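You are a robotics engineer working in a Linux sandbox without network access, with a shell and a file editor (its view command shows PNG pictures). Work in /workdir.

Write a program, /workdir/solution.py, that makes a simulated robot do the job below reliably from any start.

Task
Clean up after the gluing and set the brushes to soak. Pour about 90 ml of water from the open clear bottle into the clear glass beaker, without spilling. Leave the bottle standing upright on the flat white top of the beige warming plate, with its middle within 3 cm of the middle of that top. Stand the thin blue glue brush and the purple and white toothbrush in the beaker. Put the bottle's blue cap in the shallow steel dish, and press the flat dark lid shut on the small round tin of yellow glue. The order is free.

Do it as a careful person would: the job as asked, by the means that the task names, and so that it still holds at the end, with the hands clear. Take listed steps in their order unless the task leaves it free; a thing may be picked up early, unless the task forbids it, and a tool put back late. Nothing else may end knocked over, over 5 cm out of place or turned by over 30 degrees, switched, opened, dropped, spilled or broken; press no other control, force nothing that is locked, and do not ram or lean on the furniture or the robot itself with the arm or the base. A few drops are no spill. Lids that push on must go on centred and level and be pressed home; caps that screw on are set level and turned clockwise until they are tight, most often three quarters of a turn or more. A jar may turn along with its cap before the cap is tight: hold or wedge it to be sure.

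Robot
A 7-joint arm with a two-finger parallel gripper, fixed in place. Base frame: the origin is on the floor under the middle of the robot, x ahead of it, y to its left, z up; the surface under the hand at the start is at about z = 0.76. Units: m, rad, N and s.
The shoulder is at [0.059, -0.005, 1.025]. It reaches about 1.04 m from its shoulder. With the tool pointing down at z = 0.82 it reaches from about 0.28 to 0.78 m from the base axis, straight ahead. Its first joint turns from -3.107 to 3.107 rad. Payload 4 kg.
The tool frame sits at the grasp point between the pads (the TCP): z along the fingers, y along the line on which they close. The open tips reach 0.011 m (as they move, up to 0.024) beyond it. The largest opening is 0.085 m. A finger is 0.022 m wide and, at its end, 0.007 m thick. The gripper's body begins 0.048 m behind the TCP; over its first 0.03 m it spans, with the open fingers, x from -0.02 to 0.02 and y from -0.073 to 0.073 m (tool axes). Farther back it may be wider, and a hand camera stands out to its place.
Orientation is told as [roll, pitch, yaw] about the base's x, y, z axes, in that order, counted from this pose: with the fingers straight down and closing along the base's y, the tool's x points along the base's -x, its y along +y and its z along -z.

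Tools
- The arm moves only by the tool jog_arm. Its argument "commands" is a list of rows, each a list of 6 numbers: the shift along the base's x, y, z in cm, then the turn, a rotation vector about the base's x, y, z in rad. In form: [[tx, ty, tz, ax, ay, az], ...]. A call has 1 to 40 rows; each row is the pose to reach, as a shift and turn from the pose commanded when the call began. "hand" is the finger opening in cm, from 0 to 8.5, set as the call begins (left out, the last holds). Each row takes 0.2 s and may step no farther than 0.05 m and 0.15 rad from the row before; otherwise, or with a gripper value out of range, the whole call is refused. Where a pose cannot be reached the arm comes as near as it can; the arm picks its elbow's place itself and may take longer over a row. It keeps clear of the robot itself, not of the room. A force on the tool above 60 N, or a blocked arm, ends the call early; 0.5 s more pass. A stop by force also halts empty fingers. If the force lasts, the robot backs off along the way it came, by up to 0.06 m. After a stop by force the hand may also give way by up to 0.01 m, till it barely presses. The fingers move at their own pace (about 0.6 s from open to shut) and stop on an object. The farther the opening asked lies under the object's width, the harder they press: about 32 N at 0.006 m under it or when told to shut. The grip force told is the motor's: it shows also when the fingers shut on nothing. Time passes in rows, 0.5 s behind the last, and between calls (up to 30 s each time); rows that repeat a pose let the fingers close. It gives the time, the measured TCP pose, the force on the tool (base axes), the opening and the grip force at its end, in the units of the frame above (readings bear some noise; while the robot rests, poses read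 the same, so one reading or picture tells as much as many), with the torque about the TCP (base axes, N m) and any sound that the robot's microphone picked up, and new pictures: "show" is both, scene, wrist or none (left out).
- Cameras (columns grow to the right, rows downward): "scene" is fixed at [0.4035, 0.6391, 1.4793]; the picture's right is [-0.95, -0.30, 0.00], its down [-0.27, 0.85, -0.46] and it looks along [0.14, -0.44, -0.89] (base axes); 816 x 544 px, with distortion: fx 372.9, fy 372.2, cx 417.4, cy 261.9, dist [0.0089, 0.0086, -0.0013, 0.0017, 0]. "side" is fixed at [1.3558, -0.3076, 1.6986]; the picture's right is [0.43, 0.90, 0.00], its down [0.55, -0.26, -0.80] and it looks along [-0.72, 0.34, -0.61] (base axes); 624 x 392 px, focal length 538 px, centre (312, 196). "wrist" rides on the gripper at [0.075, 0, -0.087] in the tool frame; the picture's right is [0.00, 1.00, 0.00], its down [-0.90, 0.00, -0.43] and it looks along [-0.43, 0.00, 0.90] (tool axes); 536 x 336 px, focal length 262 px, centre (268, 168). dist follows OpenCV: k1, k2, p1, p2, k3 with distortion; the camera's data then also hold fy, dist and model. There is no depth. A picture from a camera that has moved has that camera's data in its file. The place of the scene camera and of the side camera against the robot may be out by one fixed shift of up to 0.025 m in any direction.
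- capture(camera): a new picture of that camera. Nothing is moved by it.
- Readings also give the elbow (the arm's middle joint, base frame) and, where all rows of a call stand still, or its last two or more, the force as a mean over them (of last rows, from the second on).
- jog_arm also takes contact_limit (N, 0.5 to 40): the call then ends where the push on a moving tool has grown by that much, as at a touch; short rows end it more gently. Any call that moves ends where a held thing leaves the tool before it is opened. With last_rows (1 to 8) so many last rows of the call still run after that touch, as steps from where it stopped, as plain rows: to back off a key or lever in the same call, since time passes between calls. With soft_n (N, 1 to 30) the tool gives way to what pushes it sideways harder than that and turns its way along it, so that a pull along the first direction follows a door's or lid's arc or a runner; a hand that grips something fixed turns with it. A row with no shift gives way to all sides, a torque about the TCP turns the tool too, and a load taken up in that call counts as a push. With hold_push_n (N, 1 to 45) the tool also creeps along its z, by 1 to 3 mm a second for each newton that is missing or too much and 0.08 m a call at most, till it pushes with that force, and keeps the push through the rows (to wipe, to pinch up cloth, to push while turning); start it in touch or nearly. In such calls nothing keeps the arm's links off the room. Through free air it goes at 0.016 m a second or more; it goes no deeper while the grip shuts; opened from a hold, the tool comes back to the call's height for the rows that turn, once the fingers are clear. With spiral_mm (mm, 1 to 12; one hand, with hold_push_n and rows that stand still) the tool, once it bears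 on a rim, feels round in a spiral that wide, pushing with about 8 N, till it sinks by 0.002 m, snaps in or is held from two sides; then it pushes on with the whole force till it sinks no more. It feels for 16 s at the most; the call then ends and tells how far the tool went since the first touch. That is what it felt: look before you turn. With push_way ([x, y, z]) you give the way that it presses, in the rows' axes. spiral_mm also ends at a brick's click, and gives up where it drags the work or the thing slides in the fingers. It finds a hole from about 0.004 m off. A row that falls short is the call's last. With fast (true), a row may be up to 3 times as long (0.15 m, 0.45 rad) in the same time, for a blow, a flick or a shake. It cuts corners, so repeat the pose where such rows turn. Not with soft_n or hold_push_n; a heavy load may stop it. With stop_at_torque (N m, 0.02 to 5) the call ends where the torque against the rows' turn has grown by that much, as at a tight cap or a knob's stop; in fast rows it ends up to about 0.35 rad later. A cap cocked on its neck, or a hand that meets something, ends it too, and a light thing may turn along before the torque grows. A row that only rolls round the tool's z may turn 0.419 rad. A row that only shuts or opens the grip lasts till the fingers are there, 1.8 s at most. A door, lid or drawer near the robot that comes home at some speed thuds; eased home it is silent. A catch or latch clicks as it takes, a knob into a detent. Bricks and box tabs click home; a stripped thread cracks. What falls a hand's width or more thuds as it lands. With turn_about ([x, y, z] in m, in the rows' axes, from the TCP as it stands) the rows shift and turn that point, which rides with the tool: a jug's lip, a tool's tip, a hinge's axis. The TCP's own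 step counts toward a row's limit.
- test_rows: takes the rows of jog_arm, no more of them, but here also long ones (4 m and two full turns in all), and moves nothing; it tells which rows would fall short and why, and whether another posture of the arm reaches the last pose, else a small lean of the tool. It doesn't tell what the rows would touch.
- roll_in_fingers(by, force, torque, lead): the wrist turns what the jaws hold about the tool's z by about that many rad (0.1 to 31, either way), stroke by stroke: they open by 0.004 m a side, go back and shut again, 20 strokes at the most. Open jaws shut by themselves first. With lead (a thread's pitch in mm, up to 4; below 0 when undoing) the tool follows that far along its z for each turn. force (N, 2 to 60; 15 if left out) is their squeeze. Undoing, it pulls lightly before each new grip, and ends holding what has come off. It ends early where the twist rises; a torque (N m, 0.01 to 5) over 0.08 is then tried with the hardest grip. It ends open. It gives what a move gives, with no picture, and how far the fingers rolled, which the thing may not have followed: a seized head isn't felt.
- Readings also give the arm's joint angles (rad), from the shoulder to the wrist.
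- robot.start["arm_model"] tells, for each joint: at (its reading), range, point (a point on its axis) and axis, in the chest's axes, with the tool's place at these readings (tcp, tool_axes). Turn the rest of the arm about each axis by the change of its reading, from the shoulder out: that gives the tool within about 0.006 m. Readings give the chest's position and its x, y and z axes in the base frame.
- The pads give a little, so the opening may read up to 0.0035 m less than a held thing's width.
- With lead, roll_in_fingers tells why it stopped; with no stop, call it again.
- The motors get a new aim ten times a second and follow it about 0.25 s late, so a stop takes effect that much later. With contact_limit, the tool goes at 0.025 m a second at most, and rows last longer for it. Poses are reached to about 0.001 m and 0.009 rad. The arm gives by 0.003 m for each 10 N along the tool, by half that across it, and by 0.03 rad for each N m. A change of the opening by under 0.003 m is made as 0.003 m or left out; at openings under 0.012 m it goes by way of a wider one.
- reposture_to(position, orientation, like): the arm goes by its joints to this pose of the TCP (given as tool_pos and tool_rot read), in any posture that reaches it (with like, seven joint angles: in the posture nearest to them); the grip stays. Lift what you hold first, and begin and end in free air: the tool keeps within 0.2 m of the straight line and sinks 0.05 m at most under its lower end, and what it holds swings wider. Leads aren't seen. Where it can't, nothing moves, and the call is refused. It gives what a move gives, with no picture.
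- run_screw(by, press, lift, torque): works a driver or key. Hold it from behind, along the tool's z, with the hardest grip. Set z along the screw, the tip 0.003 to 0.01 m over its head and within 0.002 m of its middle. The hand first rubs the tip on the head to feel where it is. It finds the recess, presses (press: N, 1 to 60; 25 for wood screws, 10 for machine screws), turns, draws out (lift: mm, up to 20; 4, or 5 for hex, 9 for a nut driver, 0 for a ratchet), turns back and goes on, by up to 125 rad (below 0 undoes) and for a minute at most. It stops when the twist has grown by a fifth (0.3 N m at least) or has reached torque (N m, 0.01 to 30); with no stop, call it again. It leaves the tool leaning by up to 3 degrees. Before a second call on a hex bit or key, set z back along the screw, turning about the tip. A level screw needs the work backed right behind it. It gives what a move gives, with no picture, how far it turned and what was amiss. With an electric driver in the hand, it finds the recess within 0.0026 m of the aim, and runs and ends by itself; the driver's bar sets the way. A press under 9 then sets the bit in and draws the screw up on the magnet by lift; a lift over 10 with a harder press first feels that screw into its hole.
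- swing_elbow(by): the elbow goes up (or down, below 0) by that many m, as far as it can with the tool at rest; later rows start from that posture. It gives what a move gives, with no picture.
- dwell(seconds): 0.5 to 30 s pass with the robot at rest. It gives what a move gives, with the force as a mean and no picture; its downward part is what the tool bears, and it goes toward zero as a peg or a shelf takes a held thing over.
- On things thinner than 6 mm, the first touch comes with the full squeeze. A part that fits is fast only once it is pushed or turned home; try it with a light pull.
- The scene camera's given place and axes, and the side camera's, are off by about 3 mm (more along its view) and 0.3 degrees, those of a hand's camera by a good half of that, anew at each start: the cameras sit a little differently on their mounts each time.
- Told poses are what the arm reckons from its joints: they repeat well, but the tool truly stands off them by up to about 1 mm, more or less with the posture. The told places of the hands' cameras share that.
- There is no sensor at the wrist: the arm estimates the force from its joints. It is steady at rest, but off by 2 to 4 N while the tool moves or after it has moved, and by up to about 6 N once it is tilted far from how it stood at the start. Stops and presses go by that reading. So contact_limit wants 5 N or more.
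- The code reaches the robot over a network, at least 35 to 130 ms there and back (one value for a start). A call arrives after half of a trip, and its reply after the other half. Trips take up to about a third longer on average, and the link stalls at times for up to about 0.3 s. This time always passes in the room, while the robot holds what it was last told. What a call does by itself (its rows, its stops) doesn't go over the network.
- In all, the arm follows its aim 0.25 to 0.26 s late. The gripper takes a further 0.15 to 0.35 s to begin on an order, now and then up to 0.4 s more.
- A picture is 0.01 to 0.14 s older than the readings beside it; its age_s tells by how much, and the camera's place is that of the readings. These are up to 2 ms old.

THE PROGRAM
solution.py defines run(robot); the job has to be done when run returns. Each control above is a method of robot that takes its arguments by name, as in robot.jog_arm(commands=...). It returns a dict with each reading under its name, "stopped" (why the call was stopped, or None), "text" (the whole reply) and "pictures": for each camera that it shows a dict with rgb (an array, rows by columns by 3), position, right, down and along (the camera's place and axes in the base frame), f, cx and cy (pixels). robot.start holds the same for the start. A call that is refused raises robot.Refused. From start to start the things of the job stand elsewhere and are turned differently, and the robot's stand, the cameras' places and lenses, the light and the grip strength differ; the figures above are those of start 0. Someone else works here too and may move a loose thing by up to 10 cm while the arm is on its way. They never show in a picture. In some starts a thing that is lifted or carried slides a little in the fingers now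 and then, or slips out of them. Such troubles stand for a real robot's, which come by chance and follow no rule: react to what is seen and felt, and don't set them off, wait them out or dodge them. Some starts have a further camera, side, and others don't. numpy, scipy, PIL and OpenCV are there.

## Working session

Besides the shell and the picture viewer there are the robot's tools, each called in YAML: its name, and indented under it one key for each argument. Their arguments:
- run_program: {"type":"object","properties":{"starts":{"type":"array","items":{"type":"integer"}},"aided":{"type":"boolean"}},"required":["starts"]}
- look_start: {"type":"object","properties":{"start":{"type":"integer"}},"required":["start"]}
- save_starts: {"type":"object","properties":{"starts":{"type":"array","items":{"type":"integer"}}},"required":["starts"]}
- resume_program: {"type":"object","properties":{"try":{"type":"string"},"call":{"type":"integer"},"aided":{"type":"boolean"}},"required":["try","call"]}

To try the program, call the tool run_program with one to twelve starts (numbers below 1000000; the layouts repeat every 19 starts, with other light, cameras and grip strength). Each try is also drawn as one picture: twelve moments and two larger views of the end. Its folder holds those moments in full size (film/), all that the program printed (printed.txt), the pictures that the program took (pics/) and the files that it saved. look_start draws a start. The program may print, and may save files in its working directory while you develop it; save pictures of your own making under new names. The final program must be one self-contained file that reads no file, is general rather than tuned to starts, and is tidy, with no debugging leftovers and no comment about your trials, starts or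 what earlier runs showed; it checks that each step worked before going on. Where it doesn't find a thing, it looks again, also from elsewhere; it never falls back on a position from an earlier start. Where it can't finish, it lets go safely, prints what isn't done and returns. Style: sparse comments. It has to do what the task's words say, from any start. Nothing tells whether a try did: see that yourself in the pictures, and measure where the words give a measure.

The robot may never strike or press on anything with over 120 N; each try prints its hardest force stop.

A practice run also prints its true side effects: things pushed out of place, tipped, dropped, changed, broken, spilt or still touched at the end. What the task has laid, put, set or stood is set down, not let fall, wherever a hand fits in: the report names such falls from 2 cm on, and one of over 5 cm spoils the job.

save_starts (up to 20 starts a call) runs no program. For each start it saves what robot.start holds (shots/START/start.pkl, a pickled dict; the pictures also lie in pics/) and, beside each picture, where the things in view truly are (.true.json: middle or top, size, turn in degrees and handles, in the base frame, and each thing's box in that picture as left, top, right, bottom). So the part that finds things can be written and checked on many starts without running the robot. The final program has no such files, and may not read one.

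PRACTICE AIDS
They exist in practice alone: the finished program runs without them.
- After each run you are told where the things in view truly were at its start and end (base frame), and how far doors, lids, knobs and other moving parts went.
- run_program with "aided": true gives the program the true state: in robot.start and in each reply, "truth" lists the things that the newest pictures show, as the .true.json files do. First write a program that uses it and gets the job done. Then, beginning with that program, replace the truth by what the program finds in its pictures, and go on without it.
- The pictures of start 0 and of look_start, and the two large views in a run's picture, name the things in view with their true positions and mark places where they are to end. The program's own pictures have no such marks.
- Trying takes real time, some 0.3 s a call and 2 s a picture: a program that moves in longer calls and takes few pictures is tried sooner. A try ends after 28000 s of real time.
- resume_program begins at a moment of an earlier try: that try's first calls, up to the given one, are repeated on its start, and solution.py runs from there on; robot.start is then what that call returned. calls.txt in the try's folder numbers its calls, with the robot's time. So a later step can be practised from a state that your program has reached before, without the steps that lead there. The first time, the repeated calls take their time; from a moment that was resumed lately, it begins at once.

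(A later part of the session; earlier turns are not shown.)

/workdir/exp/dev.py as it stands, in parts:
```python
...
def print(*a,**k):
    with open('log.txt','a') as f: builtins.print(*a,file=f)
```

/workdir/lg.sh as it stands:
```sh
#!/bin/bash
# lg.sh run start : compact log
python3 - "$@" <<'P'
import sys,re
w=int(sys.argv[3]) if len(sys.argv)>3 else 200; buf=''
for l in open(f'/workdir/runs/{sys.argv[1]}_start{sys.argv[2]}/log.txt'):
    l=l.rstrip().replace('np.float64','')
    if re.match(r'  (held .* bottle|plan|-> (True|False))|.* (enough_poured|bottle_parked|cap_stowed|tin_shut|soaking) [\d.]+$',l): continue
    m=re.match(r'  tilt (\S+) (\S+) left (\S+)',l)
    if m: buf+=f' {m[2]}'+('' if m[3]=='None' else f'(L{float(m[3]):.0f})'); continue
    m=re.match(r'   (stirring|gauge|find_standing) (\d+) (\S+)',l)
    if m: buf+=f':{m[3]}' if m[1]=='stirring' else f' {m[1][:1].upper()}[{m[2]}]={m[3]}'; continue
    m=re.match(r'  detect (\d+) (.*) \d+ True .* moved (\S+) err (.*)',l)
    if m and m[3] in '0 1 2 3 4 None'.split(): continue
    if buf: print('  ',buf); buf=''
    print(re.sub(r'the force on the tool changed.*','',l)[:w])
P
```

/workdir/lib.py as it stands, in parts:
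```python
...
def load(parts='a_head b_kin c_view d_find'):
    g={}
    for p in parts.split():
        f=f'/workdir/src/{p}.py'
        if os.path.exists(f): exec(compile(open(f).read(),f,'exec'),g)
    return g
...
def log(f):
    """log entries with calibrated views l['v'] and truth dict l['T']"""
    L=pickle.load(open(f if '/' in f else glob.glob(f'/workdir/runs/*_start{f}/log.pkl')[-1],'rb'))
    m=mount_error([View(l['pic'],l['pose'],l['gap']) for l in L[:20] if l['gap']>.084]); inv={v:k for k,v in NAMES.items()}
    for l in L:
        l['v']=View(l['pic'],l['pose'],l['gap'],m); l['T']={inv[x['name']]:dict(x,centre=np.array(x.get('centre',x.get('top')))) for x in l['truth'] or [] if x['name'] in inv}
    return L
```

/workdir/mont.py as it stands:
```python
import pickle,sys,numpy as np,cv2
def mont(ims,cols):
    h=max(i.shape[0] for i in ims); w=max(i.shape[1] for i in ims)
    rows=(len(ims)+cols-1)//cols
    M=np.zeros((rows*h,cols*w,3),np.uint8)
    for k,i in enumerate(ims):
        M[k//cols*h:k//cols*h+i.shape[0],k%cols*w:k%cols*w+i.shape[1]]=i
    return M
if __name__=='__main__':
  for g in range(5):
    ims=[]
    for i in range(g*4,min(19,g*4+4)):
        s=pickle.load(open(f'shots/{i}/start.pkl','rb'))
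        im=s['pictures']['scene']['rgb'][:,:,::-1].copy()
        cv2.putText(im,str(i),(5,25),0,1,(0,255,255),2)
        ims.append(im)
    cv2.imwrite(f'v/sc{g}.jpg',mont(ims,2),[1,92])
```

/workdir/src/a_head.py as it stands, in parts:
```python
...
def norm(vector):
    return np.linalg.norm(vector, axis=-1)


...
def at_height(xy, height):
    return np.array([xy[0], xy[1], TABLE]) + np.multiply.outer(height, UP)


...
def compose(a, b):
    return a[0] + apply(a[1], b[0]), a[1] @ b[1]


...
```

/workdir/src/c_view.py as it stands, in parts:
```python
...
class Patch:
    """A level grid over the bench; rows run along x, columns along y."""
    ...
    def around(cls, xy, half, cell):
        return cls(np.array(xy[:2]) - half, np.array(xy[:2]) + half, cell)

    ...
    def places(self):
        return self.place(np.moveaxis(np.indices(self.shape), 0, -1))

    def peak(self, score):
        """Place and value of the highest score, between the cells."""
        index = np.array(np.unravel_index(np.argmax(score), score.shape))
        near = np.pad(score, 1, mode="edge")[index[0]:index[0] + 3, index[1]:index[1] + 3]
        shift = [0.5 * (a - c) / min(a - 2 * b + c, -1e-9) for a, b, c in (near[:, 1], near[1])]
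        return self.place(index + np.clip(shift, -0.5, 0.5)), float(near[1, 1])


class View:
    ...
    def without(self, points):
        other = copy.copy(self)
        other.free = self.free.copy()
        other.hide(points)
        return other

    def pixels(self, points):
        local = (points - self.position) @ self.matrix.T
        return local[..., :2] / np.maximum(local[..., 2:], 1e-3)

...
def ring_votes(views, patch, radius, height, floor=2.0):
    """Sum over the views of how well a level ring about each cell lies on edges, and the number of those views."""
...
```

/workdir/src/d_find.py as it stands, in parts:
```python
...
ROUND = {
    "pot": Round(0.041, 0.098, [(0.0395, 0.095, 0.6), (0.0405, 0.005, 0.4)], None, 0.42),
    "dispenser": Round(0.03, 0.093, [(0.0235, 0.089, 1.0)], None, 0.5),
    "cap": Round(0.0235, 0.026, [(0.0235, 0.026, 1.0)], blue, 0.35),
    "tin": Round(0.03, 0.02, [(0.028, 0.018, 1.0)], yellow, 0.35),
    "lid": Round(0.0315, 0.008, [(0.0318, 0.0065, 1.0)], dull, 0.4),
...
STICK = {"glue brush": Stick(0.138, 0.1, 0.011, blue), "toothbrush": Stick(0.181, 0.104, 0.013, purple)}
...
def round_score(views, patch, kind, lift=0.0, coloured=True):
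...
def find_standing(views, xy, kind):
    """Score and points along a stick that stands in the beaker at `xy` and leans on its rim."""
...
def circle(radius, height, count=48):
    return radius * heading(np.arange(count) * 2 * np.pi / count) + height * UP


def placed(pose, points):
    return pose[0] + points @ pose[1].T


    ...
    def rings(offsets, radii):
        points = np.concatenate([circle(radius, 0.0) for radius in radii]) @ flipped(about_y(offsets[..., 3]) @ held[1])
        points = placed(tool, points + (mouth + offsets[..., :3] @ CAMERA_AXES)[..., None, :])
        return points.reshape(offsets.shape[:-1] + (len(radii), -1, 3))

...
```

View /workdir/v/s.jpg

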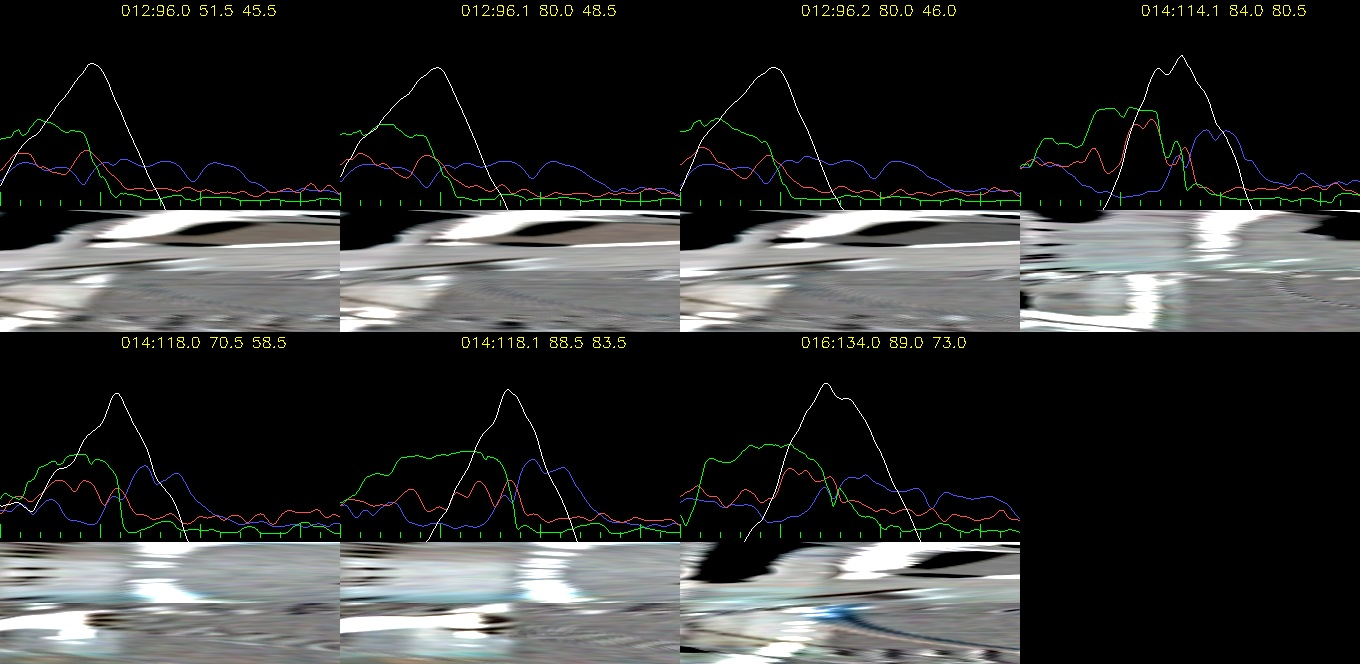

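```bash
cd /workdir; ls shots/0 shots/0/pics; cat > t45.py <<'E'
import pickle,glob,json,numpy as np
for f in sorted(glob.glob('runs/01[2-9]_start*/log.pkl')+glob.glob('runs/0[2-9]?_start*/log.pkl')):
    s=int(f.split('start')[1].split('/')[0]); L=pickle.load(open(f,'rb')); P={}
    for j in glob.glob(f'shots/{s%19}/pics/*.true.json')+glob.glob(f'shots/{s%19}/*.true.json'):
        J=json.load(open(j)); J=J if isinstance(J,list) else next(v for v in J.values() if isinstance(v,list))
        for x in J: P[x['name']]=np.array(x.get('centre',x.get('top')))
    ev=[]; held=set()
    M=dict(bottle='rinse bottle',cap='cap',lid='glue tin lid')
    for i,l in enumerate(L):
        if l.get('load'): held.add(M.get(l['load'],l['load']))
        for x in l['truth'] or []:
            c=np.array(x.get('centre',x.get('top'))); n=x['name']
            if n in P and n not in held and np.linalg.norm(c-P[n])>.008: ev.append((i,l.get('t'),n,(c-P[n]).round(3).tolist(),l['tag'][:25]))
            P[n]=c
    print(f[5:8],s,ev)
E
python3 t45.py | cut -c1-260
```

```text
shots/0:
pics
start.pkl

shots/0/pics:
000_scene.json
000_scene.png
000_scene.true.json
000_side.json
000_side.png
000_side.true.json
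000_wrist.json
000_wrist.png
000_wrist.true.json
012 102 [(7, 23.9, 'warming plate', [0.0, 0.0, -0.037], 'scan/survey'), (8, 25.7, 'warming plate', [0.0, 0.0, 0.037], 'scan/survey'), (19, 47.7, 'warming plate', [0.0, 0.0, -0.037], 'scan/survey'), (20, 86.5, 'warming plate', [0.0, 0.0, 0.037], 'confirm/pick_b
012 107 [(3, 13.8, 'warming plate', [0.0, 0.0, -0.037], 'scan/survey'), (4, 16.7, 'warming plate', [0.0, 0.0, 0.037], 'scan/survey'), (4, 16.7, 'warming plate', [0.0, 0.0, -0.037], 'scan/survey'), (5, 19.3, 'warming plate', [0.0, 0.0, 0.037], 'scan/survey'), (
012 95 [(2, 11.2, 'warming plate', [0.0, 0.0, -0.037], 'scan/survey'), (3, 13.9, 'warming plate', [0.0, 0.0, 0.037], 'scan/survey'), (3, 13.9, 'warming plate', [0.0, 0.0, -0.037], 'scan/survey'), (4, 15.9, 'warming plate', [0.0, 0.0, 0.037], 'scan/survey'), (4
012 96 [(3, 13.8, 'warming plate', [0.0, 0.0, -0.037], 'scan/survey'), (4, 15.7, 'warming plate', [0.0, 0.0, 0.037], 'scan/survey'), (4, 15.7, 'warming plate', [0.0, 0.0, -0.037], 'scan/survey'), (5, 18.1, 'warming plate', [0.0, 0.0, 0.037], 'scan/survey'), (8
013 100 [(3, 14.0, 'warming plate', [0.0, 0.0, -0.037], 'scan/survey'), (4, 16.0, 'warming plate', [0.0, 0.0, 0.037], 'scan/survey'), (4, 16.0, 'warming plate', [0.0, 0.0, -0.037], 'scan/survey'), (5, 18.7, 'warming plate', [0.0, 0.0, 0.037], 'scan/survey'), (
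013 102 [(7, 23.5, 'warming plate', [0.0, 0.0, -0.037], 'scan/survey'), (8, 25.3, 'warming plate', [0.0, 0.0, 0.037], 'scan/survey'), (19, 47.6, 'warming plate', [0.0, 0.0, -0.037], 'scan/survey'), (20, 79.9, 'warming plate', [0.0, 0.0, 0.037], 'confirm/fetch/
013 103 [(5, 18.0, 'warming plate', [0.0, 0.0, -0.037], 'scan/survey'), (6, 20.7, 'warming plate', [0.0, 0.0, 0.037], 'scan/survey'), (6, 20.7, 'warming plate', [0.0, 0.0, -0.037], 'scan/survey'), (7, 22.9, 'warming plate', [0.0, 0.0, 0.037], 'scan/survey'), (
013 96 [(3, 13.8, 'warming plate', [0.0, 0.0, -0.037], 'scan/survey'), (4, 15.7, 'warming plate', [0.0, 0.0, 0.037], 'scan/survey'), (4, 15.7, 'warming plate', [0.0, 0.0, -0.037], 'scan/survey'), (5, 18.1, 'warming plate', [0.0, 0.0, 0.037], 'scan/survey'), (8
014 114 [(2, 10.3, 'warming plate', [0.0, 0.0, -0.037], 'scan/survey'), (3, 12.4, 'warming plate', [0.0, 0.0, 0.037], 'scan/survey'), (3, 12.4, 'warming plate', [0.0, 0.0, -0.037], 'scan/survey'), (4, 15.1, 'warming plate', [0.0, 0.0, 0.037], 'scan/survey'), (
014 115 [(3, 15.8, 'warming plate', [0.0, 0.0, -0.037], 'scan/survey'), (4, 17.7, 'warming plate', [0.0, 0.0, 0.037], 'scan/survey'), (4, 17.7, 'warming plate', [0.0, 0.0, -0.037], 'scan/survey'), (5, 20.5, 'warming plate', [0.0, 0.0, 0.037], 'scan/survey'), (
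014 116 [(3, 14.3, 'warming plate', [0.0, 0.0, -0.037], 'scan/survey'), (4, 16.3, 'warming plate', [0.0, 0.0, 0.037], 'scan/survey'), (4, 16.3, 'warming plate', [0.0, 0.0, -0.037], 'scan/survey'), (5, 18.9, 'warming plate', [0.0, 0.0, 0.037], 'scan/survey'), (
014 117 [(3, 14.8, 'warming plate', [0.0, 0.0, -0.037], 'scan/survey'), (4, 17.4, 'warming plate', [0.0, 0.0, 0.037], 'scan/survey'), (4, 17.4, 'warming plate', [0.0, 0.0, -0.037], 'scan/survey'), (5, 20.1, 'warming plate', [0.0, 0.0, 0.037], 'scan/survey'), (
014 118 [(3, 13.6, 'warming plate', [0.0, 0.0, -0.037], 'scan/survey'), (4, 15.4, 'warming plate', [0.0, 0.0, 0.037], 'scan/survey'), (4, 15.4, 'warming plate', [0.0, 0.0, -0.037], 'scan/survey'), (5, 18.1, 'warming plate', [0.0, 0.0, 0.037], 'scan/survey'), (
014 119 [(3, 13.7, 'warming plate', [0.0, 0.0, -0.037], 'scan/survey'), (4, 15.6, 'warming plate', [0.0, 0.0, 0.037], 'scan/survey'), (4, 15.6, 'warming plate', [0.0, 0.0, -0.037], 'scan/survey'), (5, 18.1, 'warming plate', [0.0, 0.0, 0.037], 'scan/survey'), (
014 120 [(0, 5.8, 'warming plate', [0.0, 0.0, 0.037], 'scan/survey'), (3, 12.3, 'warming plate', [0.0, 0.0, -0.037], 'scan/survey'), (4, 14.8, 'warming plate', [0.0, 0.0, 0.037], 'scan/survey'), (4, 14.8, 'warming plate', [0.0, 0.0, -0.037], 'scan/survey'), (5
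014 121 [(7, 21.4, 'warming plate', [0.0, 0.0, -0.037], 'scan/survey'), (8, 23.8, 'warming plate', [0.0, 0.0, 0.037], 'scan/survey'), (19, 44.9, 'warming plate', [0.0, 0.0, -0.037], 'scan/survey'), (20, 85.0, 'warming plate', [0.0, 0.0, 0.037], 'confirm/pick_b
015 122 [(4, 15.9, 'warming plate', [0.0, 0.0, -0.037], 'scan/survey'), (5, 18.3, 'warming plate', [0.0, 0.0, 0.037], 'scan/survey'), (5, 18.3, 'warming plate', [0.0, 0.0, -0.037], 'scan/survey'), (6, 20.2, 'warming plate', [0.0, 0.0, 0.037], 'scan/survey'), (
015 124 [(0, 7.6, 'warming plate', [0.0, 0.0, 0.037], 'scan/survey'), (3, 14.7, 'warming plate', [0.0, 0.0, -0.037], 'scan/survey'), (4, 16.7, 'warming plate', [0.0, 0.0, 0.037], 'scan/survey'), (4, 16.7, 'warming plate', [0.0, 0.0, -0.037], 'scan/survey'), (5
015 125 [(3, 12.8, 'warming plate', [0.0, 0.0, -0.037], 'scan/survey'), (4, 14.6, 'warming plate', [0.0, 0.0, 0.037], 'scan/survey'), (4, 14.6, 'warming plate', [0.0, 0.0, -0.037], 'scan/survey'), (5, 16.9, 'warming plate', [0.0, 0.0, 0.037], 'scan/survey'), (
016 123 [(4, 16.8, 'warming plate', [0.0, 0.0, -0.037], 'scan/survey'), (5, 18.8, 'warming plate', [0.0, 0.0, 0.037], 'scan/survey'), (5, 18.8, 'warming plate', [0.0, 0.0, -0.037], 'scan/survey'), (6, 21.3, 'warming plate', [0.0, 0.0, 0.037], 'scan/survey'), (
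016 126 [(3, 14.8, 'warming plate', [0.0, 0.0, -0.037], 'scan/survey'), (4, 17.4, 'warming plate', [0.0, 0.0, 0.037], 'scan/survey'), (4, 17.4, 'warming plate', [0.0, 0.0, -0.037], 'scan/survey'), (5, 19.3, 'warming plate', [0.0, 0.0, 0.037], 'scan/survey'), (
016 127 [(3, 14.8, 'warming plate', [0.0, 0.0, -0.037], 'scan/survey'), (4, 17.5, 'warming plate', [0.0, 0.0, 0.037], 'scan/survey'), (4, 17.5, 'warming plate', [0.0, 0.0, -0.037], 'scan/survey'), (5, 19.7, 'warming plate', [0.0, 0.0, 0.037], 'scan/survey'), (
016 128 [(5, 17.1, 'warming plate', [0.0, 0.0, -0.037], 'scan/survey'), (6, 19.3, 'warming plate', [0.0, 0.0, 0.037], 'scan/survey'), (6, 19.3, 'warming plate', [0.0, 0.0, -0.037], 'scan/survey'), (7, 21.3, 'warming plate', [0.0, 0.0, 0.037], 'scan/survey'), (
016 129 [(0, 7.5, 'warming plate', [0.0, 0.0, 0.037], 'scan/survey'), (3, 15.0, 'warming plate', [0.0, 0.0, -0.037], 'scan/survey'), (4, 17.3, 'warming plate', [0.0, 0.0, 0.037], 'scan/survey'), (4, 17.3, 'warming plate', [0.0, 0.0, -0.037], 'scan/survey'), (5
016 130 [(3, 12.4, 'warming plate', [0.0, 0.0, -0.037], 'scan/survey'), (4, 14.8, 'warming plate', [0.0, 0.0, 0.037], 'scan/survey'), (4, 14.8, 'warming plate', [0.0, 0.0, -0.037], 'scan/survey'), (5, 16.7, 'warming plate', [0.0, 0.0, 0.037], 'scan/survey'), (
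016 131 [(3, 13.6, 'warming plate', [0.0, 0.0, -0.037], 'scan/survey'), (4, 15.4, 'warming plate', [0.0, 0.0, 0.037], 'scan/survey'), (4, 15.4, 'warming plate', [0.0, 0.0, -0.037], 'scan/survey'), (5, 18.1, 'warming plate', [0.0, 0.0, 0.037], 'scan/survey'), (
016 132 [(3, 11.8, 'warming plate', [0.0, 0.0, -0.037], 'scan/survey'), (4, 14.3, 'warming plate', [0.0, 0.0, 0.037], 'scan/survey'), (4, 14.3, 'warming plate', [0.0, 0.0, -0.037], 'scan/survey'), (5, 16.2, 'warming plate', [0.0, 0.0, 0.037], 'scan/survey'), (
016 134 [(3, 12.8, 'warming plate', [0.0, 0.0, -0.037], 'scan/survey'), (4, 15.5, 'warming plate', [0.0, 0.0, 0.037], 'scan/survey'), (4, 15.5, 'warming plate', [0.0, 0.0, -0.037], 'scan/survey'), (5, 17.8, 'warming plate', [0.0, 0.0, 0.037], 'scan/survey'), (
016 138 [(3, 12.9, 'warming plate', [0.0, 0.0, -0.037], 'scan/survey'), (4, 14.9, 'warming plate', [0.0, 0.0, 0.037], 'scan/survey'), (4, 14.9, 'warming plate', [0.0, 0.0, -0.037], 'scan/survey'), (5, 17.6, 'warming plate', [0.0, 0.0, 0.037], 'scan/survey'), (
```

```bash
cd /workdir && sed -i 's/np.linalg.norm(c-P\[n\])>.008/np.linalg.norm((c-P[n])[:2])>.008/' t45.py && python3 t45.py | grep -v '\[\]' | cut -c1-330
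```

```text
012 102 [(72, 451.5, 'toothbrush', [0.115, -0.018, 0.0], 'confirm/pick_stick/soak')]
012 95 [(32, 129.9, 'black housing screw', [0.008, -0.013, 0.0], 'flowing/pour_some/pour'), (33, 133.8, 'black housing screw', [-0.023, -0.013, 0.0], 'flowing/pour_some/pour'), (33, 133.8, 'black housing screw', [0.023, 0.013, 0.0], 'flowing/pour_some/pour'), (34, 133.8, 'black housing screw', [-0.023, -0.013, 0.0], 'flowing/pou
012 96 [(35, 138.7, 'black housing screw', [-0.008, 0.01, 0.0], 'flowing/pour_some/pour')]
013 100 [(22, 204.4, 'alcohol dish', [-0.012, -0.012, 0.0], 'confirm/press_lid/shut_ti'), (22, 204.4, 'alcohol dispenser', [-0.012, -0.012, 0.0], 'confirm/press_lid/shut_ti')]
014 114 [(27, 122.4, 'black housing screw', [-0.003, -0.021, 0.0], 'flowing/pour_some/pour'), (27, 122.4, 'black housing screw', [0.011, 0.008, 0.0], 'flowing/pour_some/pour'), (28, 122.4, 'black housing screw', [-0.023, -0.013, 0.0], 'flowing/pour_some/pour'), (29, 125.6, 'black housing screw', [0.012, 0.005, 0.0], 'flowing/pou
014 118 [(60, 304.7, 'glue tin lid', [0.037, 0.039, 0.0], 'inspect/tin_shut'), (73, 428.6, 'glue brush', [-0.224, 0.191, 0.0], 'confirm/pick_stick/soak')]
014 119 [(82, 559.9, 'glue brush', [-0.037, -0.025, 0.0], 'confirm/pick_stick/soak')]
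014 120 [(68, 436.0, 'glue brush', [-0.209, -0.153, 0.0], 'confirm/pick_stick/soak')]
014 121 [(75, 437.6, 'toothbrush', [0.116, 0.007, 0.0], 'confirm/pick_stick/soak')]
015 124 [(30, 229.1, 'tin of ultraviolet glue', [-0.007, -0.004, 0.0], 'confirm/seat_lid/shut_tin'), (32, 256.9, 'tin of ultraviolet glue', [0.006, -0.007, 0.0], 'confirm/seat_lid/shut_tin'), (35, 298.4, 'tin of ultraviolet glue', [0.007, 0.005, 0.0], 'confirm/seat_lid/shut_tin')]
016 123 [(70, 424.9, 'glue brush', [-0.248, -0.092, 0.0], 'confirm/pick_stick/soak'), (76, 522.9, 'toothbrush', [0.096, -0.082, 0.0], 'confirm/pick_stick/soak')]
016 127 [(64, 381.6, 'glue brush', [-0.348, 0.029, 0.0], 'confirm/pick_stick/soak')]
016 128 [(71, 450.9, 'toothbrush', [0.14, 0.007, 0.0], 'confirm/pick_stick/soak')]
016 129 [(65, 414.2, 'glue brush', [-0.023, -0.099, 0.0], 'confirm/pick_stick/soak')]
016 130 [(66, 369.7, 'glue brush', [-0.306, -0.054, 0.0], 'confirm/pick_stick/soak')]
016 131 [(66, 395.6, 'glue brush', [0.0, -0.072, 0.0], 'confirm/pick_stick/soak'), (72, 491.8, 'toothbrush', [0.035, -0.019, 0.0], 'confirm/pick_stick/soak')]
016 132 [(66, 372.0, 'glue brush', [-0.408, 0.168, 0.0], 'confirm/pick_stick/soak')]
016 134 [(31, 123.4, 'black housing screw', [-0.01, -0.011, 0.0], 'flowing/pour_some/pour'), (33, 126.5, 'black housing screw', [-0.011, 0.009, 0.0], 'flowing/pour_some/pour'), (33, 126.5, 'black housing screw', [0.011, -0.009, 0.0], 'flowing/pour_some/pour'), (35, 129.6, 'black housing screw', [-0.011, 0.009, 0.0], 'flowing/pou
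016 138 [(68, 340.8, 'glue brush', [-0.037, -0.024, 0.0], 'confirm/pick_stick/soak')]
```

```bash
cd /workdir && cat > t46.py <<'E'
from lib import *
from mont import mont
G2=load('a_head b_kin c_view d_find e_arm f_bench'); 
ims=[]
kind=ROUND['beaker']._replace(rings=[(0.0335,0.094,1.0)])
for s in sys.argv[1:]:
    L=log(s); A=[l for l in L if l['tag'].startswith('pour_some')][:1]; F=[l for l in L if l['tag'].startswith('flowing')]; A+=[F[1],F[7],F[15],F[-3]]
    out=[]
    for l in A:
        xy=np.array(l['spots']['beaker'][0]); v=l['v']
        c=compose(l['pose'],l['held']); v=v.without(placed(c,np.r_[circle(.021,.136),circle(.036,.09),circle(.036,0.)]))
        P=Patch.around(xy,.06,.001); tot,cnt=ring_votes([v],P,.0335,.094); sc=tot/np.maximum(cnt,.25); d=norm(P.places()-xy)
        p,a=P.peak(sc*(d<.007)); b=(sc*(d>.012)).max(); out.append(f"{a:.2f}/{b:.2f} n{cnt[60,60]:.2f} e{1000*norm(p-l['T']['beaker']['centre'][:2]):.0f}")
    print(s,' | '.join(out))
    l=A[0]; im=l['v'].rgb[...,::-1].astype(np.uint8).copy(); cv2.polylines(im,[l['v'].pixels(at_height(l['spots']['beaker'][0],0.)+circle(.0335,.094)).astype(np.int32)],True,(0,255,0)); ims.append(im)
cv2.imwrite('v/s.jpg',mont(ims[:9],3),[1,90])
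E
python3 t46.py 123 126 127 128 129 130 131 132 134 138 114 116 117 118 119 120 121
```

```text
123 0.73/0.60 n0.30 e2 | 0.70/0.63 n0.29 e4 | 0.67/0.60 n0.26 e3 | 0.70/0.49 n0.26 e3 | 0.76/0.52 n0.26 e4
126 0.81/0.50 n0.33 e2 | 0.83/0.46 n0.30 e2 | 0.77/0.48 n0.30 e2 | 0.75/0.46 n0.29 e3 | 0.70/0.42 n0.28 e3
127 0.70/0.61 n0.29 e1 | 0.72/0.65 n0.27 e6 | 0.74/0.48 n0.25 e4 | 0.77/0.67 n0.25 e4 | 0.80/0.54 n0.26 e5
128 0.82/0.63 n0.31 e5 | 0.83/0.68 n0.30 e4 | 0.78/0.69 n0.28 e3 | 0.76/0.73 n0.27 e3 | 0.68/0.68 n0.27 e3
129 0.66/0.60 n0.27 e2 | 0.54/0.57 n0.23 e0 | 0.72/0.63 n0.24 e6 | 0.73/0.66 n0.22 e4 | 0.75/0.68 n0.23 e4
130 0.70/0.53 n0.35 e2 | 0.63/0.61 n0.32 e3 | 0.63/0.54 n0.30 e2 | 0.69/0.55 n0.30 e3 | 0.74/0.59 n0.30 e3
131 0.89/0.73 n0.30 e3 | 0.85/0.54 n0.28 e3 | 0.83/0.61 n0.26 e1 | 0.87/0.67 n0.26 e1 | 0.90/0.63 n0.26 e1
132 0.67/0.41 n0.32 e5 | 0.76/0.46 n0.30 e5 | 0.71/0.42 n0.28 e4 | 0.67/0.50 n0.27 e6 | 0.65/0.60 n0.29 e4
134 0.66/0.64 n0.37 e6 | 0.68/0.53 n0.33 e5 | 0.74/0.46 n0.31 e3 | 0.82/0.61 n0.30 e4 | 0.83/0.66 n0.29 e2
138 0.88/0.56 n0.32 e2 | 0.86/0.58 n0.30 e3 | 0.84/0.52 n0.28 e3 | 0.78/0.46 n0.28 e2 | 0.83/0.51 n0.29 e5
114 0.67/0.42 n0.37 e1 | 0.60/0.43 n0.36 e1 | 0.61/0.51 n0.34 e3 | 0.62/0.57 n0.34 e2 | 0.66/0.55 n0.35 e1
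116 0.72/0.40 n0.31 e1 | 0.67/0.47 n0.30 e3 | 0.60/0.55 n0.28 e5 | 0.70/0.66 n0.28 e2 | 0.71/0.57 n0.27 e2
117 0.71/0.67 n0.33 e4 | 0.71/0.61 n0.30 e4 | 0.67/0.59 n0.29 e4 | 0.70/0.51 n0.29 e2 | 0.73/0.57 n0.28 e3
118 0.81/0.42 n0.43 e1 | 0.71/0.42 n0.46 e2 | 0.83/0.51 n0.45 e5 | 0.81/0.69 n0.47 e3 | 0.76/0.59 n0.47 e5
119 0.62/0.41 n0.35 e3 | 0.63/0.45 n0.33 e1 | 0.66/0.46 n0.31 e2 | 0.57/0.56 n0.35 e1 | 0.57/0.50 n0.35 e5
120 0.83/0.61 n0.39 e1 | 0.79/0.65 n0.38 e0 | 0.74/0.61 n0.34 e5 | 0.69/0.65 n0.34 e3 | 0.67/0.65 n0.33 e3
121 0.91/0.54 n0.50 e3 | 0.90/0.55 n0.45 e3 | 0.80/0.49 n0.37 e3 | 0.70/0.59 n0.32 e2 | 0.63/0.66 n0.30 e4
```

View /workdir/v/s.jpg

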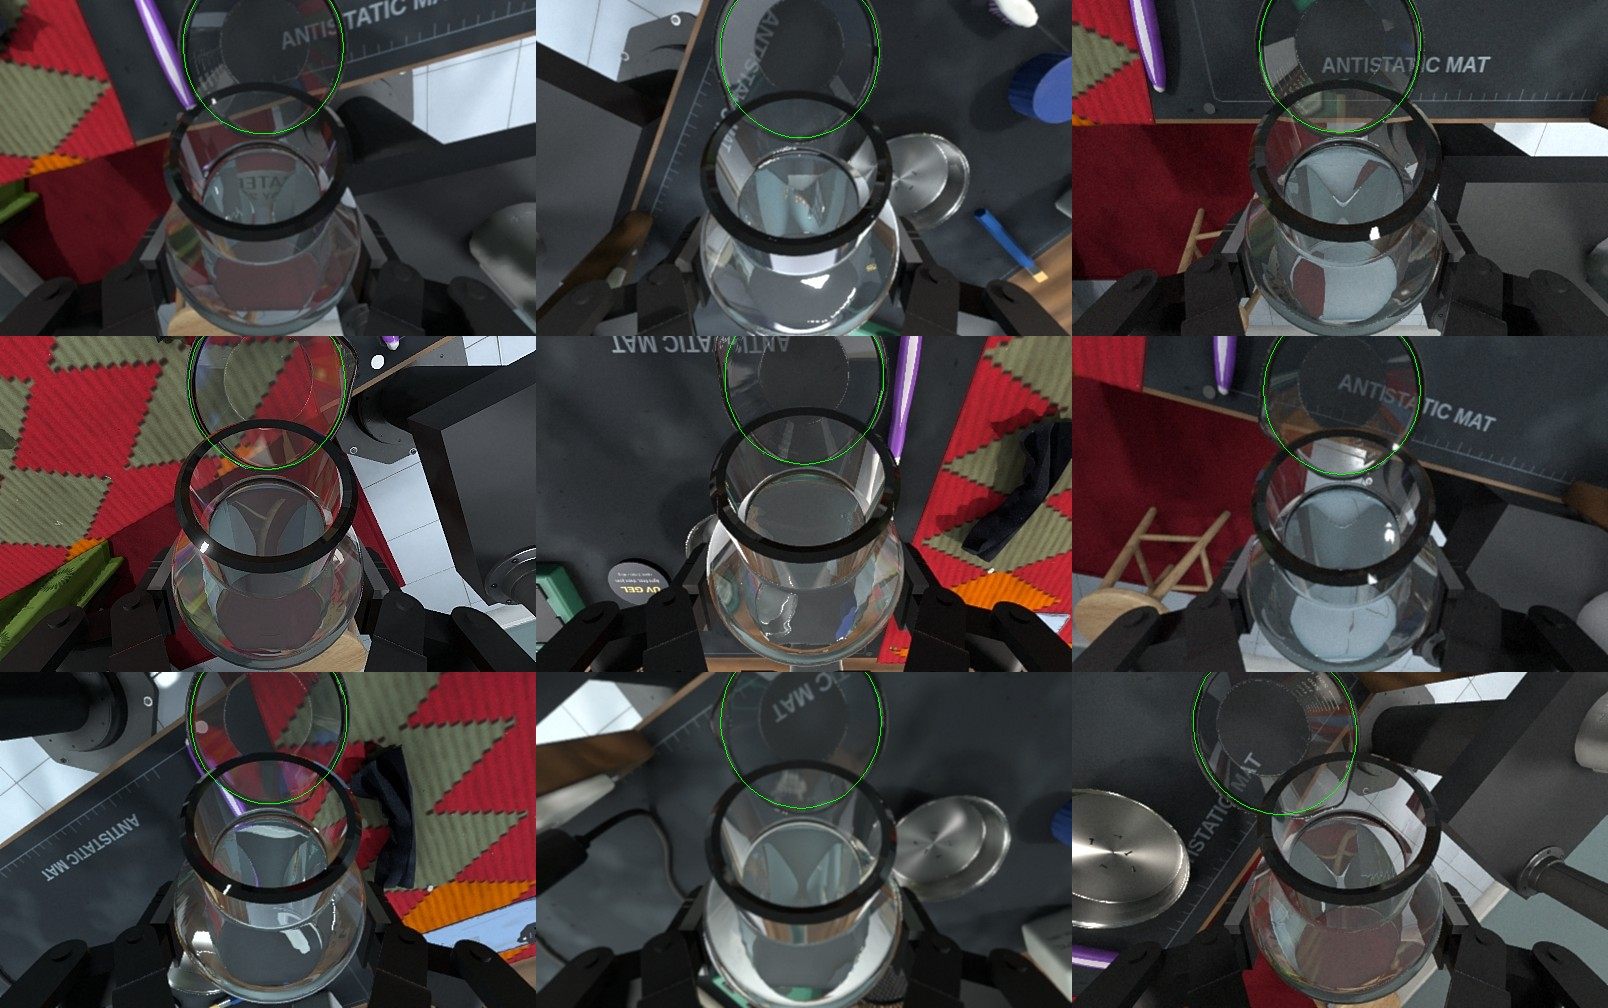

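```bash
cd /workdir && cat > t47.py <<'E'
from lib import *
R={}
for s in sys.argv[1:]:
    L=log(s)
    for l in L:
        tag=l['tag'].split('/')[0]
        if tag not in('pour_some','flowing','pour','soak'): continue
        xy=np.array(l['spots']['beaker'][0]); v=l['v']
        c=compose(l['pose'],l['held'])
        if l['load']=='bottle': v=v.without(placed(c,np.r_[circle(.021,.136),circle(.036,.09),circle(.036,0.)]))
        P=Patch.around(xy,.085,.001); tot,cnt=ring_votes([v],P,.0335,.094); sc=tot/np.maximum(cnt,.25); d=norm(P.places()-xy)
        m=ndimage.maximum_filter(sc,9); ok=(d>.02)&(d<.05)&(cnt>.22)
        R.setdefault(tag,[]).append((m[85,85],cnt[85,85],*(np.percentile(m[ok],[50,90]) if ok.any() else (0,0))))
for k,v in R.items():
    v=np.array(v); print(k,len(v),'true',np.percentile(v[:,0],[0,2,10,50]).round(2),'seen',np.percentile(v[:,1],[0,10,50]).round(2),'false med/90',v[:,2:].mean(0).round(2))
E
python3 t47.py 123 126 127 128 129 130 131 132 134 138 114 116 117 118 119 120 121; python3 - <<'E'
import pickle,cv2
from mont import mont
ims=[]
for s in (123,126,127,128,129,130):
    L=pickle.load(open(f'/workdir/runs/016_start{s}/log.pkl','rb'))
    ims+=[cv2.resize(l['pic']['rgb'][...,::-1],None,fx=.75,fy=.75) for l in L if l['tag']=='soak'][:2]
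cv2.imwrite('/workdir/v/s.jpg',mont(ims,4))
E
```

```text
pour_some 32 true [0.59 0.61 0.66 0.72] seen [0.26 0.27 0.31] false med/90 [0.08 0.27]
flowing 444 true [0.54 0.57 0.62 0.73] seen [0.22 0.26 0.29] false med/90 [0.09 0.29]
pour 32 true [0.49 0.57 0.63 0.69] seen [0.89 0.91 1.  ] false med/90 [0.05 0.23]
soak 34 true [0. 0. 0. 0.] seen [0. 0. 0.] false med/90 [0.03 0.11]
```

View /workdir/v/s.jpg

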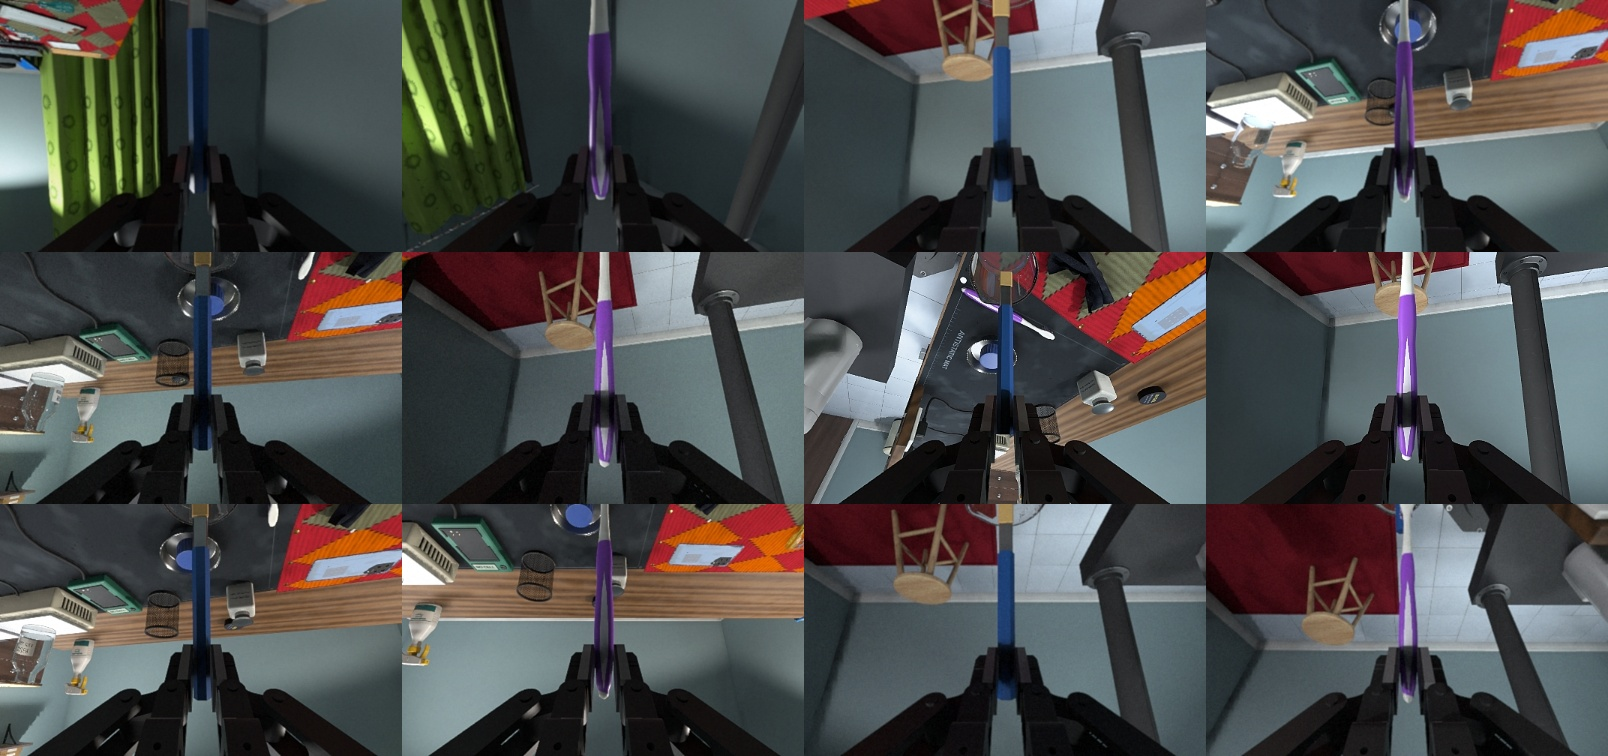

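```bash
cd /workdir && for s in 118 119; do grep -E "held .* (glue brush|toothbrush|cap|lid)|got " runs/014_start$s/log.txt | cut -c1-110; done; ./lg.sh 016 129 170 | sed -n '/glue brush/,$p' | head -40; ./lg.sh 016 132 170 | sed -n '/glue brush/,$p' | head -50
```

```text
  held 56 cap true-exp (tool mm) [0.6 0.1 0.5] 0.0468 35.3
  held 69 lid true-exp (tool mm) [ 2.  -0.3  0.4] 0.0624 35.9
  held 74 glue brush true-exp (tool mm) [-0.2 -0.9 -0. ] 0.012 35.7
  held 75 glue brush true-exp (tool mm) [-0.3 -0.8  0.4] 0.012 35.5
  held 79 toothbrush true-exp (tool mm) [-2.4 -0.6  0.2] 0.0127 35.6
  held 80 toothbrush true-exp (tool mm) [-1.4 -0.5  1.5] 0.012 35.8
  held 64 cap true-exp (tool mm) [0.7 0.8 0.6] 0.0459 42.9
  held 68 lid true-exp (tool mm) [-2.1  1.3  2.4] 0.0625 40.0
  held 78 lid true-exp (tool mm) [-1.7  0.3  2.6] 0.0622 39.7
  held 83 glue brush true-exp (tool mm) [ 0.3 -0.3  0.1] 0.0118 42.9
  held 84 glue brush true-exp (tool mm) [-1.3 -0.1  1.9] 0.0118 42.8
  held 88 toothbrush true-exp (tool mm) [-4.5  0.4  3. ] 0.0137 43.2
  held 89 toothbrush true-exp (tool mm) [-4.9  0.   2. ] 0.0137 42.9
stand the glue brush in the beaker soak 317.7
  got glue brush 338.5 0.0119 22.8
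stand the glue brush in the beaker: the arm finds no free way
  jog 355.1 to [0.4957 0.4273 0.7791] at [0.4957, 0.4279, 0.7869] load z 0.7658 F [0.1, 0.3, 1.8] 0.0119 22.7 stopped in row 11: 
stand the glue brush in the beaker soak 361.0
  got glue brush 375.8 0.0119 22.9
  jog 399.9 to [0.4853 0.3632 0.7792] at [0.4853, 0.3635, 0.7872] load z 0.766 F [-2.4, 0.4, 0.0] 0.0119 23.0 stopped in row 11: 
  got glue brush 423.6 0.0119 23.0
  held 66 glue brush true-exp (tool mm) [-0.2 -0.8  0. ] 0.0119 22.4
  held 67 glue brush true-exp (tool mm) [ 0.  -1.1  0.2] 0.0119 22.9
  jog 444.2 to [0.257  0.4678 0.8866] at [0.2572, 0.4676, 0.8868] load z 0.8958 F [0.2, 1.8, -1.6] 0.0119 22.8
    F[69]=0.98
stand the toothbrush in the beaker soak 459.1
  got toothbrush 481.3 0.0137 23.0
  held 71 toothbrush true-exp (tool mm) [-4.  -0.8 -1.9] 0.0137 22.5
  held 72 toothbrush true-exp (tool mm) [-4.3 -0.5 -1.4] 0.0137 22.5
  jog 509.8 to [0.256  0.4548 0.9402] at [0.2561, 0.4546, 0.9403] load z 0.9434 F [0.7, 0.8, -2.3] 0.0137 22.6
    F[74]=0.99 F[82]=0.97 F[84]=0.99
The job is done.
stand the glue brush in the beaker soak 310.7
  got glue brush 327.7 0.012 26.6
  jog 348.9 to [0.321  0.3722 0.7791] at [0.3213, 0.3724, 0.7867] load z 0.7655 F [0.1, -0.8, 0.8] 0.012 26.8 stopped in row 11: 
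  got glue brush 381.2 0.012 27.2
  held 67 glue brush true-exp (tool mm) [ 1.8 -0.5  0.1] 0.012 26.6
  held 68 glue brush true-exp (tool mm) [ 1.9 -0.2  0.1] 0.012 26.8
  jog 401.0 to [0.2939 0.2461 0.8885] at [0.2936, 0.2462, 0.888] load z 0.9007 F [0.7, 0.0, -0.2] 0.012 26.8
    F[70]=0.96
stand the toothbrush in the beaker soak 419.8
  got toothbrush 439.6 0.0135 26.9
  held 72 toothbrush true-exp (tool mm) [-3.9 -0.4 -1.1] 0.0135 26.6
  held 73 toothbrush true-exp (tool mm) [-3.7  0.  -2.1] 0.0135 27.5
  jog 459.8 to [0.3125 0.2427 0.9237] at [0.3125, 0.2426, 0.9235] load z 0.9465 F [-0.2, -0.9, 0.8] 0.0135 26.2
    F[75]=0.97
  detect 83 beaker 2 True [0.2047 0.1486] moved 134 err [ -86.3 -100.4]
  detect 89 beaker 6 True [0.2924 0.2501] moved 134 err [1.4 1.1]
    F[91]=0.93 F[93]=0.97
The job is done.
```

```bash
cd /workdir && cat > t48.py <<'E'
from lib import *
from mont import mont
import re
ims=[]
for s in sys.argv[1:]:
    L=log(s); out=[]
    for i,l in enumerate(L[:-1]):
        if l['tag'].startswith('inspect/revisit') and L[i+1]['tag']==l['tag'] and (i==0 or L[i-1]['tag']!=l['tag'] or (i>1 and L[i-2]['tag']==l['tag'] and False)):
            name='beaker' if 'soaking' in l['tag'] else 'dish'; xy=np.array(l['spots'][name][0]); V=[l['v'],L[i+1]['v']]
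            P=Patch.around(xy,.17,.0015); sc=round_score(V,P,ROUND[name]); d=norm(P.places()-xy); p,b=P.peak(sc*(d>.02))
            out.append(f"{name[0]}{i}:{(sc*(d<.012)).max():.2f}/{b:.2f}")
            if b>.9*(sc*(d<.012)).max() and len(ims)<6:
                for v in V:
                    im=v.rgb[...,::-1].astype(np.uint8).copy()
                    for q,c in((xy,(0,255,0)),(p,(0,0,255))): cv2.polylines(im,[v.pixels(at_height(q,0.)+circle(*ROUND[name].rings[0][:2])).astype(np.int32)],True,c)
                    ims.append(im)
    print(s,*out[:8])
cv2.imwrite('v/s.jpg',mont(ims,2),[1,90])
E
python3 t48.py 132 123 126 127 128 129 130 131 134 138 114 116 117 118 119 120 121
```

```text
132 d59:0.67/0.59 b69:0.36/0.35 b74:0.27/0.37 d78:0.64/0.58 b82:0.25/0.37 b90:0.27/0.38
123 d63:0.74/0.39 b73:0.42/0.42 b79:0.33/0.45 b87:0.34/0.44 d91:0.73/0.38 b95:0.31/0.42 b103:0.34/0.44 b113:0.31/0.44
126 d57:0.68/0.60 b67:0.47/0.45 b72:0.33/0.45 d76:0.67/0.61 b80:0.33/0.47
127 d57:0.65/0.67 b67:0.46/0.36 b72:0.31/0.37 d76:0.68/0.65 b80:0.31/0.39
128 d59:0.72/0.59 b68:0.53/0.38 b74:0.40/0.40 d78:0.72/0.35 b82:0.41/0.38
129 d57:0.68/0.62 b68:0.50/0.40 b73:0.38/0.41 d77:0.67/0.62 b81:0.37/0.42
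130 d59:0.62/0.57 b69:0.43/0.36 b74:0.29/0.39 d78:0.63/0.55 b82:0.31/0.38
131 d59:0.68/0.65 b69:0.54/0.34 b75:0.39/0.37 d79:0.69/0.66 b83:0.38/0.36
134 d57:0.67/0.38 b66:0.42/0.33 b71:0.28/0.31 d75:0.68/0.43 b79:0.28/0.30
138 d61:0.67/0.62 b71:0.53/0.43 b76:0.42/0.42 d80:0.66/0.62 b84:0.41/0.43
114 d59:0.68/0.58 b68:0.48/0.32 b73:0.35/0.31 d77:0.69/0.58 b81:0.36/0.29
116 d57:0.68/0.59 b67:0.41/0.42 b72:0.32/0.43 d76:0.68/0.58 b80:0.33/0.42
117 d59:0.67/0.58 b70:0.50/0.36 b75:0.36/0.37 d79:0.70/0.57 b83:0.35/0.36
118 d57:0.69/0.51 b76:0.52/0.47 b81:0.40/0.47 d85:0.69/0.51 b89:0.40/0.48
119 d65:0.70/0.59 b85:0.56/0.45 b90:0.46/0.43 d94:0.69/0.59 b98:0.45/0.44
120 d61:0.69/0.28 b71:0.56/0.30 b76:0.47/0.31 d80:0.69/0.26 b84:0.46/0.33
121 d63:0.67/0.44 b72:0.51/0.36 b78:0.42/0.38 d82:0.67/0.32 b86:0.40/0.38
```

View /workdir/v/s.jpg

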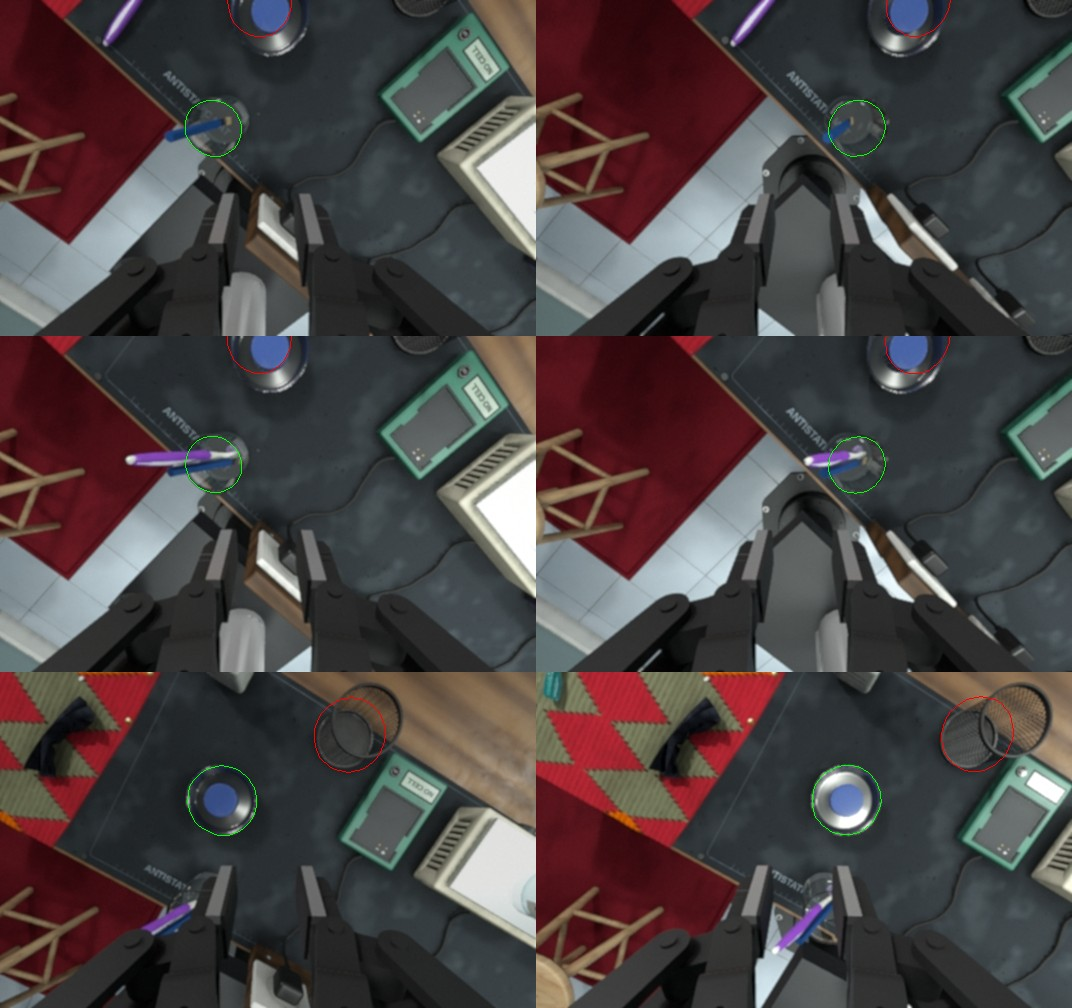

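```bash
cd /workdir && cat > t49.py <<'E'
from lib import *
T,F=[],[]
for s in sys.argv[1:]:
    L=log(s)
    for i,l in enumerate(L[:-1]):
        if l['tag'].startswith('inspect/revisit') and 'soaking' in l['tag'] and L[i+1]['tag']==l['tag'] and L[i-1]['tag']!=l['tag']:
            xy=l['T']['beaker']['centre'][:2]; V=[l['v'],L[i+1]['v']]
            for n in STICK:
                t=l['T'].get(n) or L[i+1]['T'].get(n)
                if not t: continue
                sc=find_standing(V,xy,STICK[n])[0]
                if t['centre'][2]>.8: T.append(sc)
                else:
                    a=np.radians(t['yaw']); 
                    for d in ((0,0),(.03,0),(0,.04),(-.05,0),(0,-.06),(.06,.04)):
                        F.append((round(float(find_standing(V,t['centre'][:2]+d,STICK[n])[0]),2),s))
print(np.sort(T).round(2)[:15],len(T)); print(sorted(F)[::-1][:25],len(F))
E
python3 t49.py 132 123 126 127 128 129 130 131 134 138 114 116 117 118 119 120 121
```

```text
[0.84 0.84 0.85 0.85 0.87 0.87 0.88 0.88 0.88 0.88 0.88 0.88 0.88 0.88
 0.88] 121
[(0.97, '129'), (0.78, '129'), (0.64, '128'), (0.61, '129'), (0.58, '128'), (0.58, '128'), (0.58, '127'), (0.57, '116'), (0.56, '120'), (0.55, '127'), (0.55, '116'), (0.54, '120'), (0.52, '138'), (0.52, '120'), (0.51, '138'), (0.51, '126'), (0.5, '132'), (0.5, '130'), (0.5, '130'), (0.5, '126'), (0.5, '126'), (0.5, '123'), (0.5, '123'), (0.5, '119'), (0.5, '119')] 102
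```

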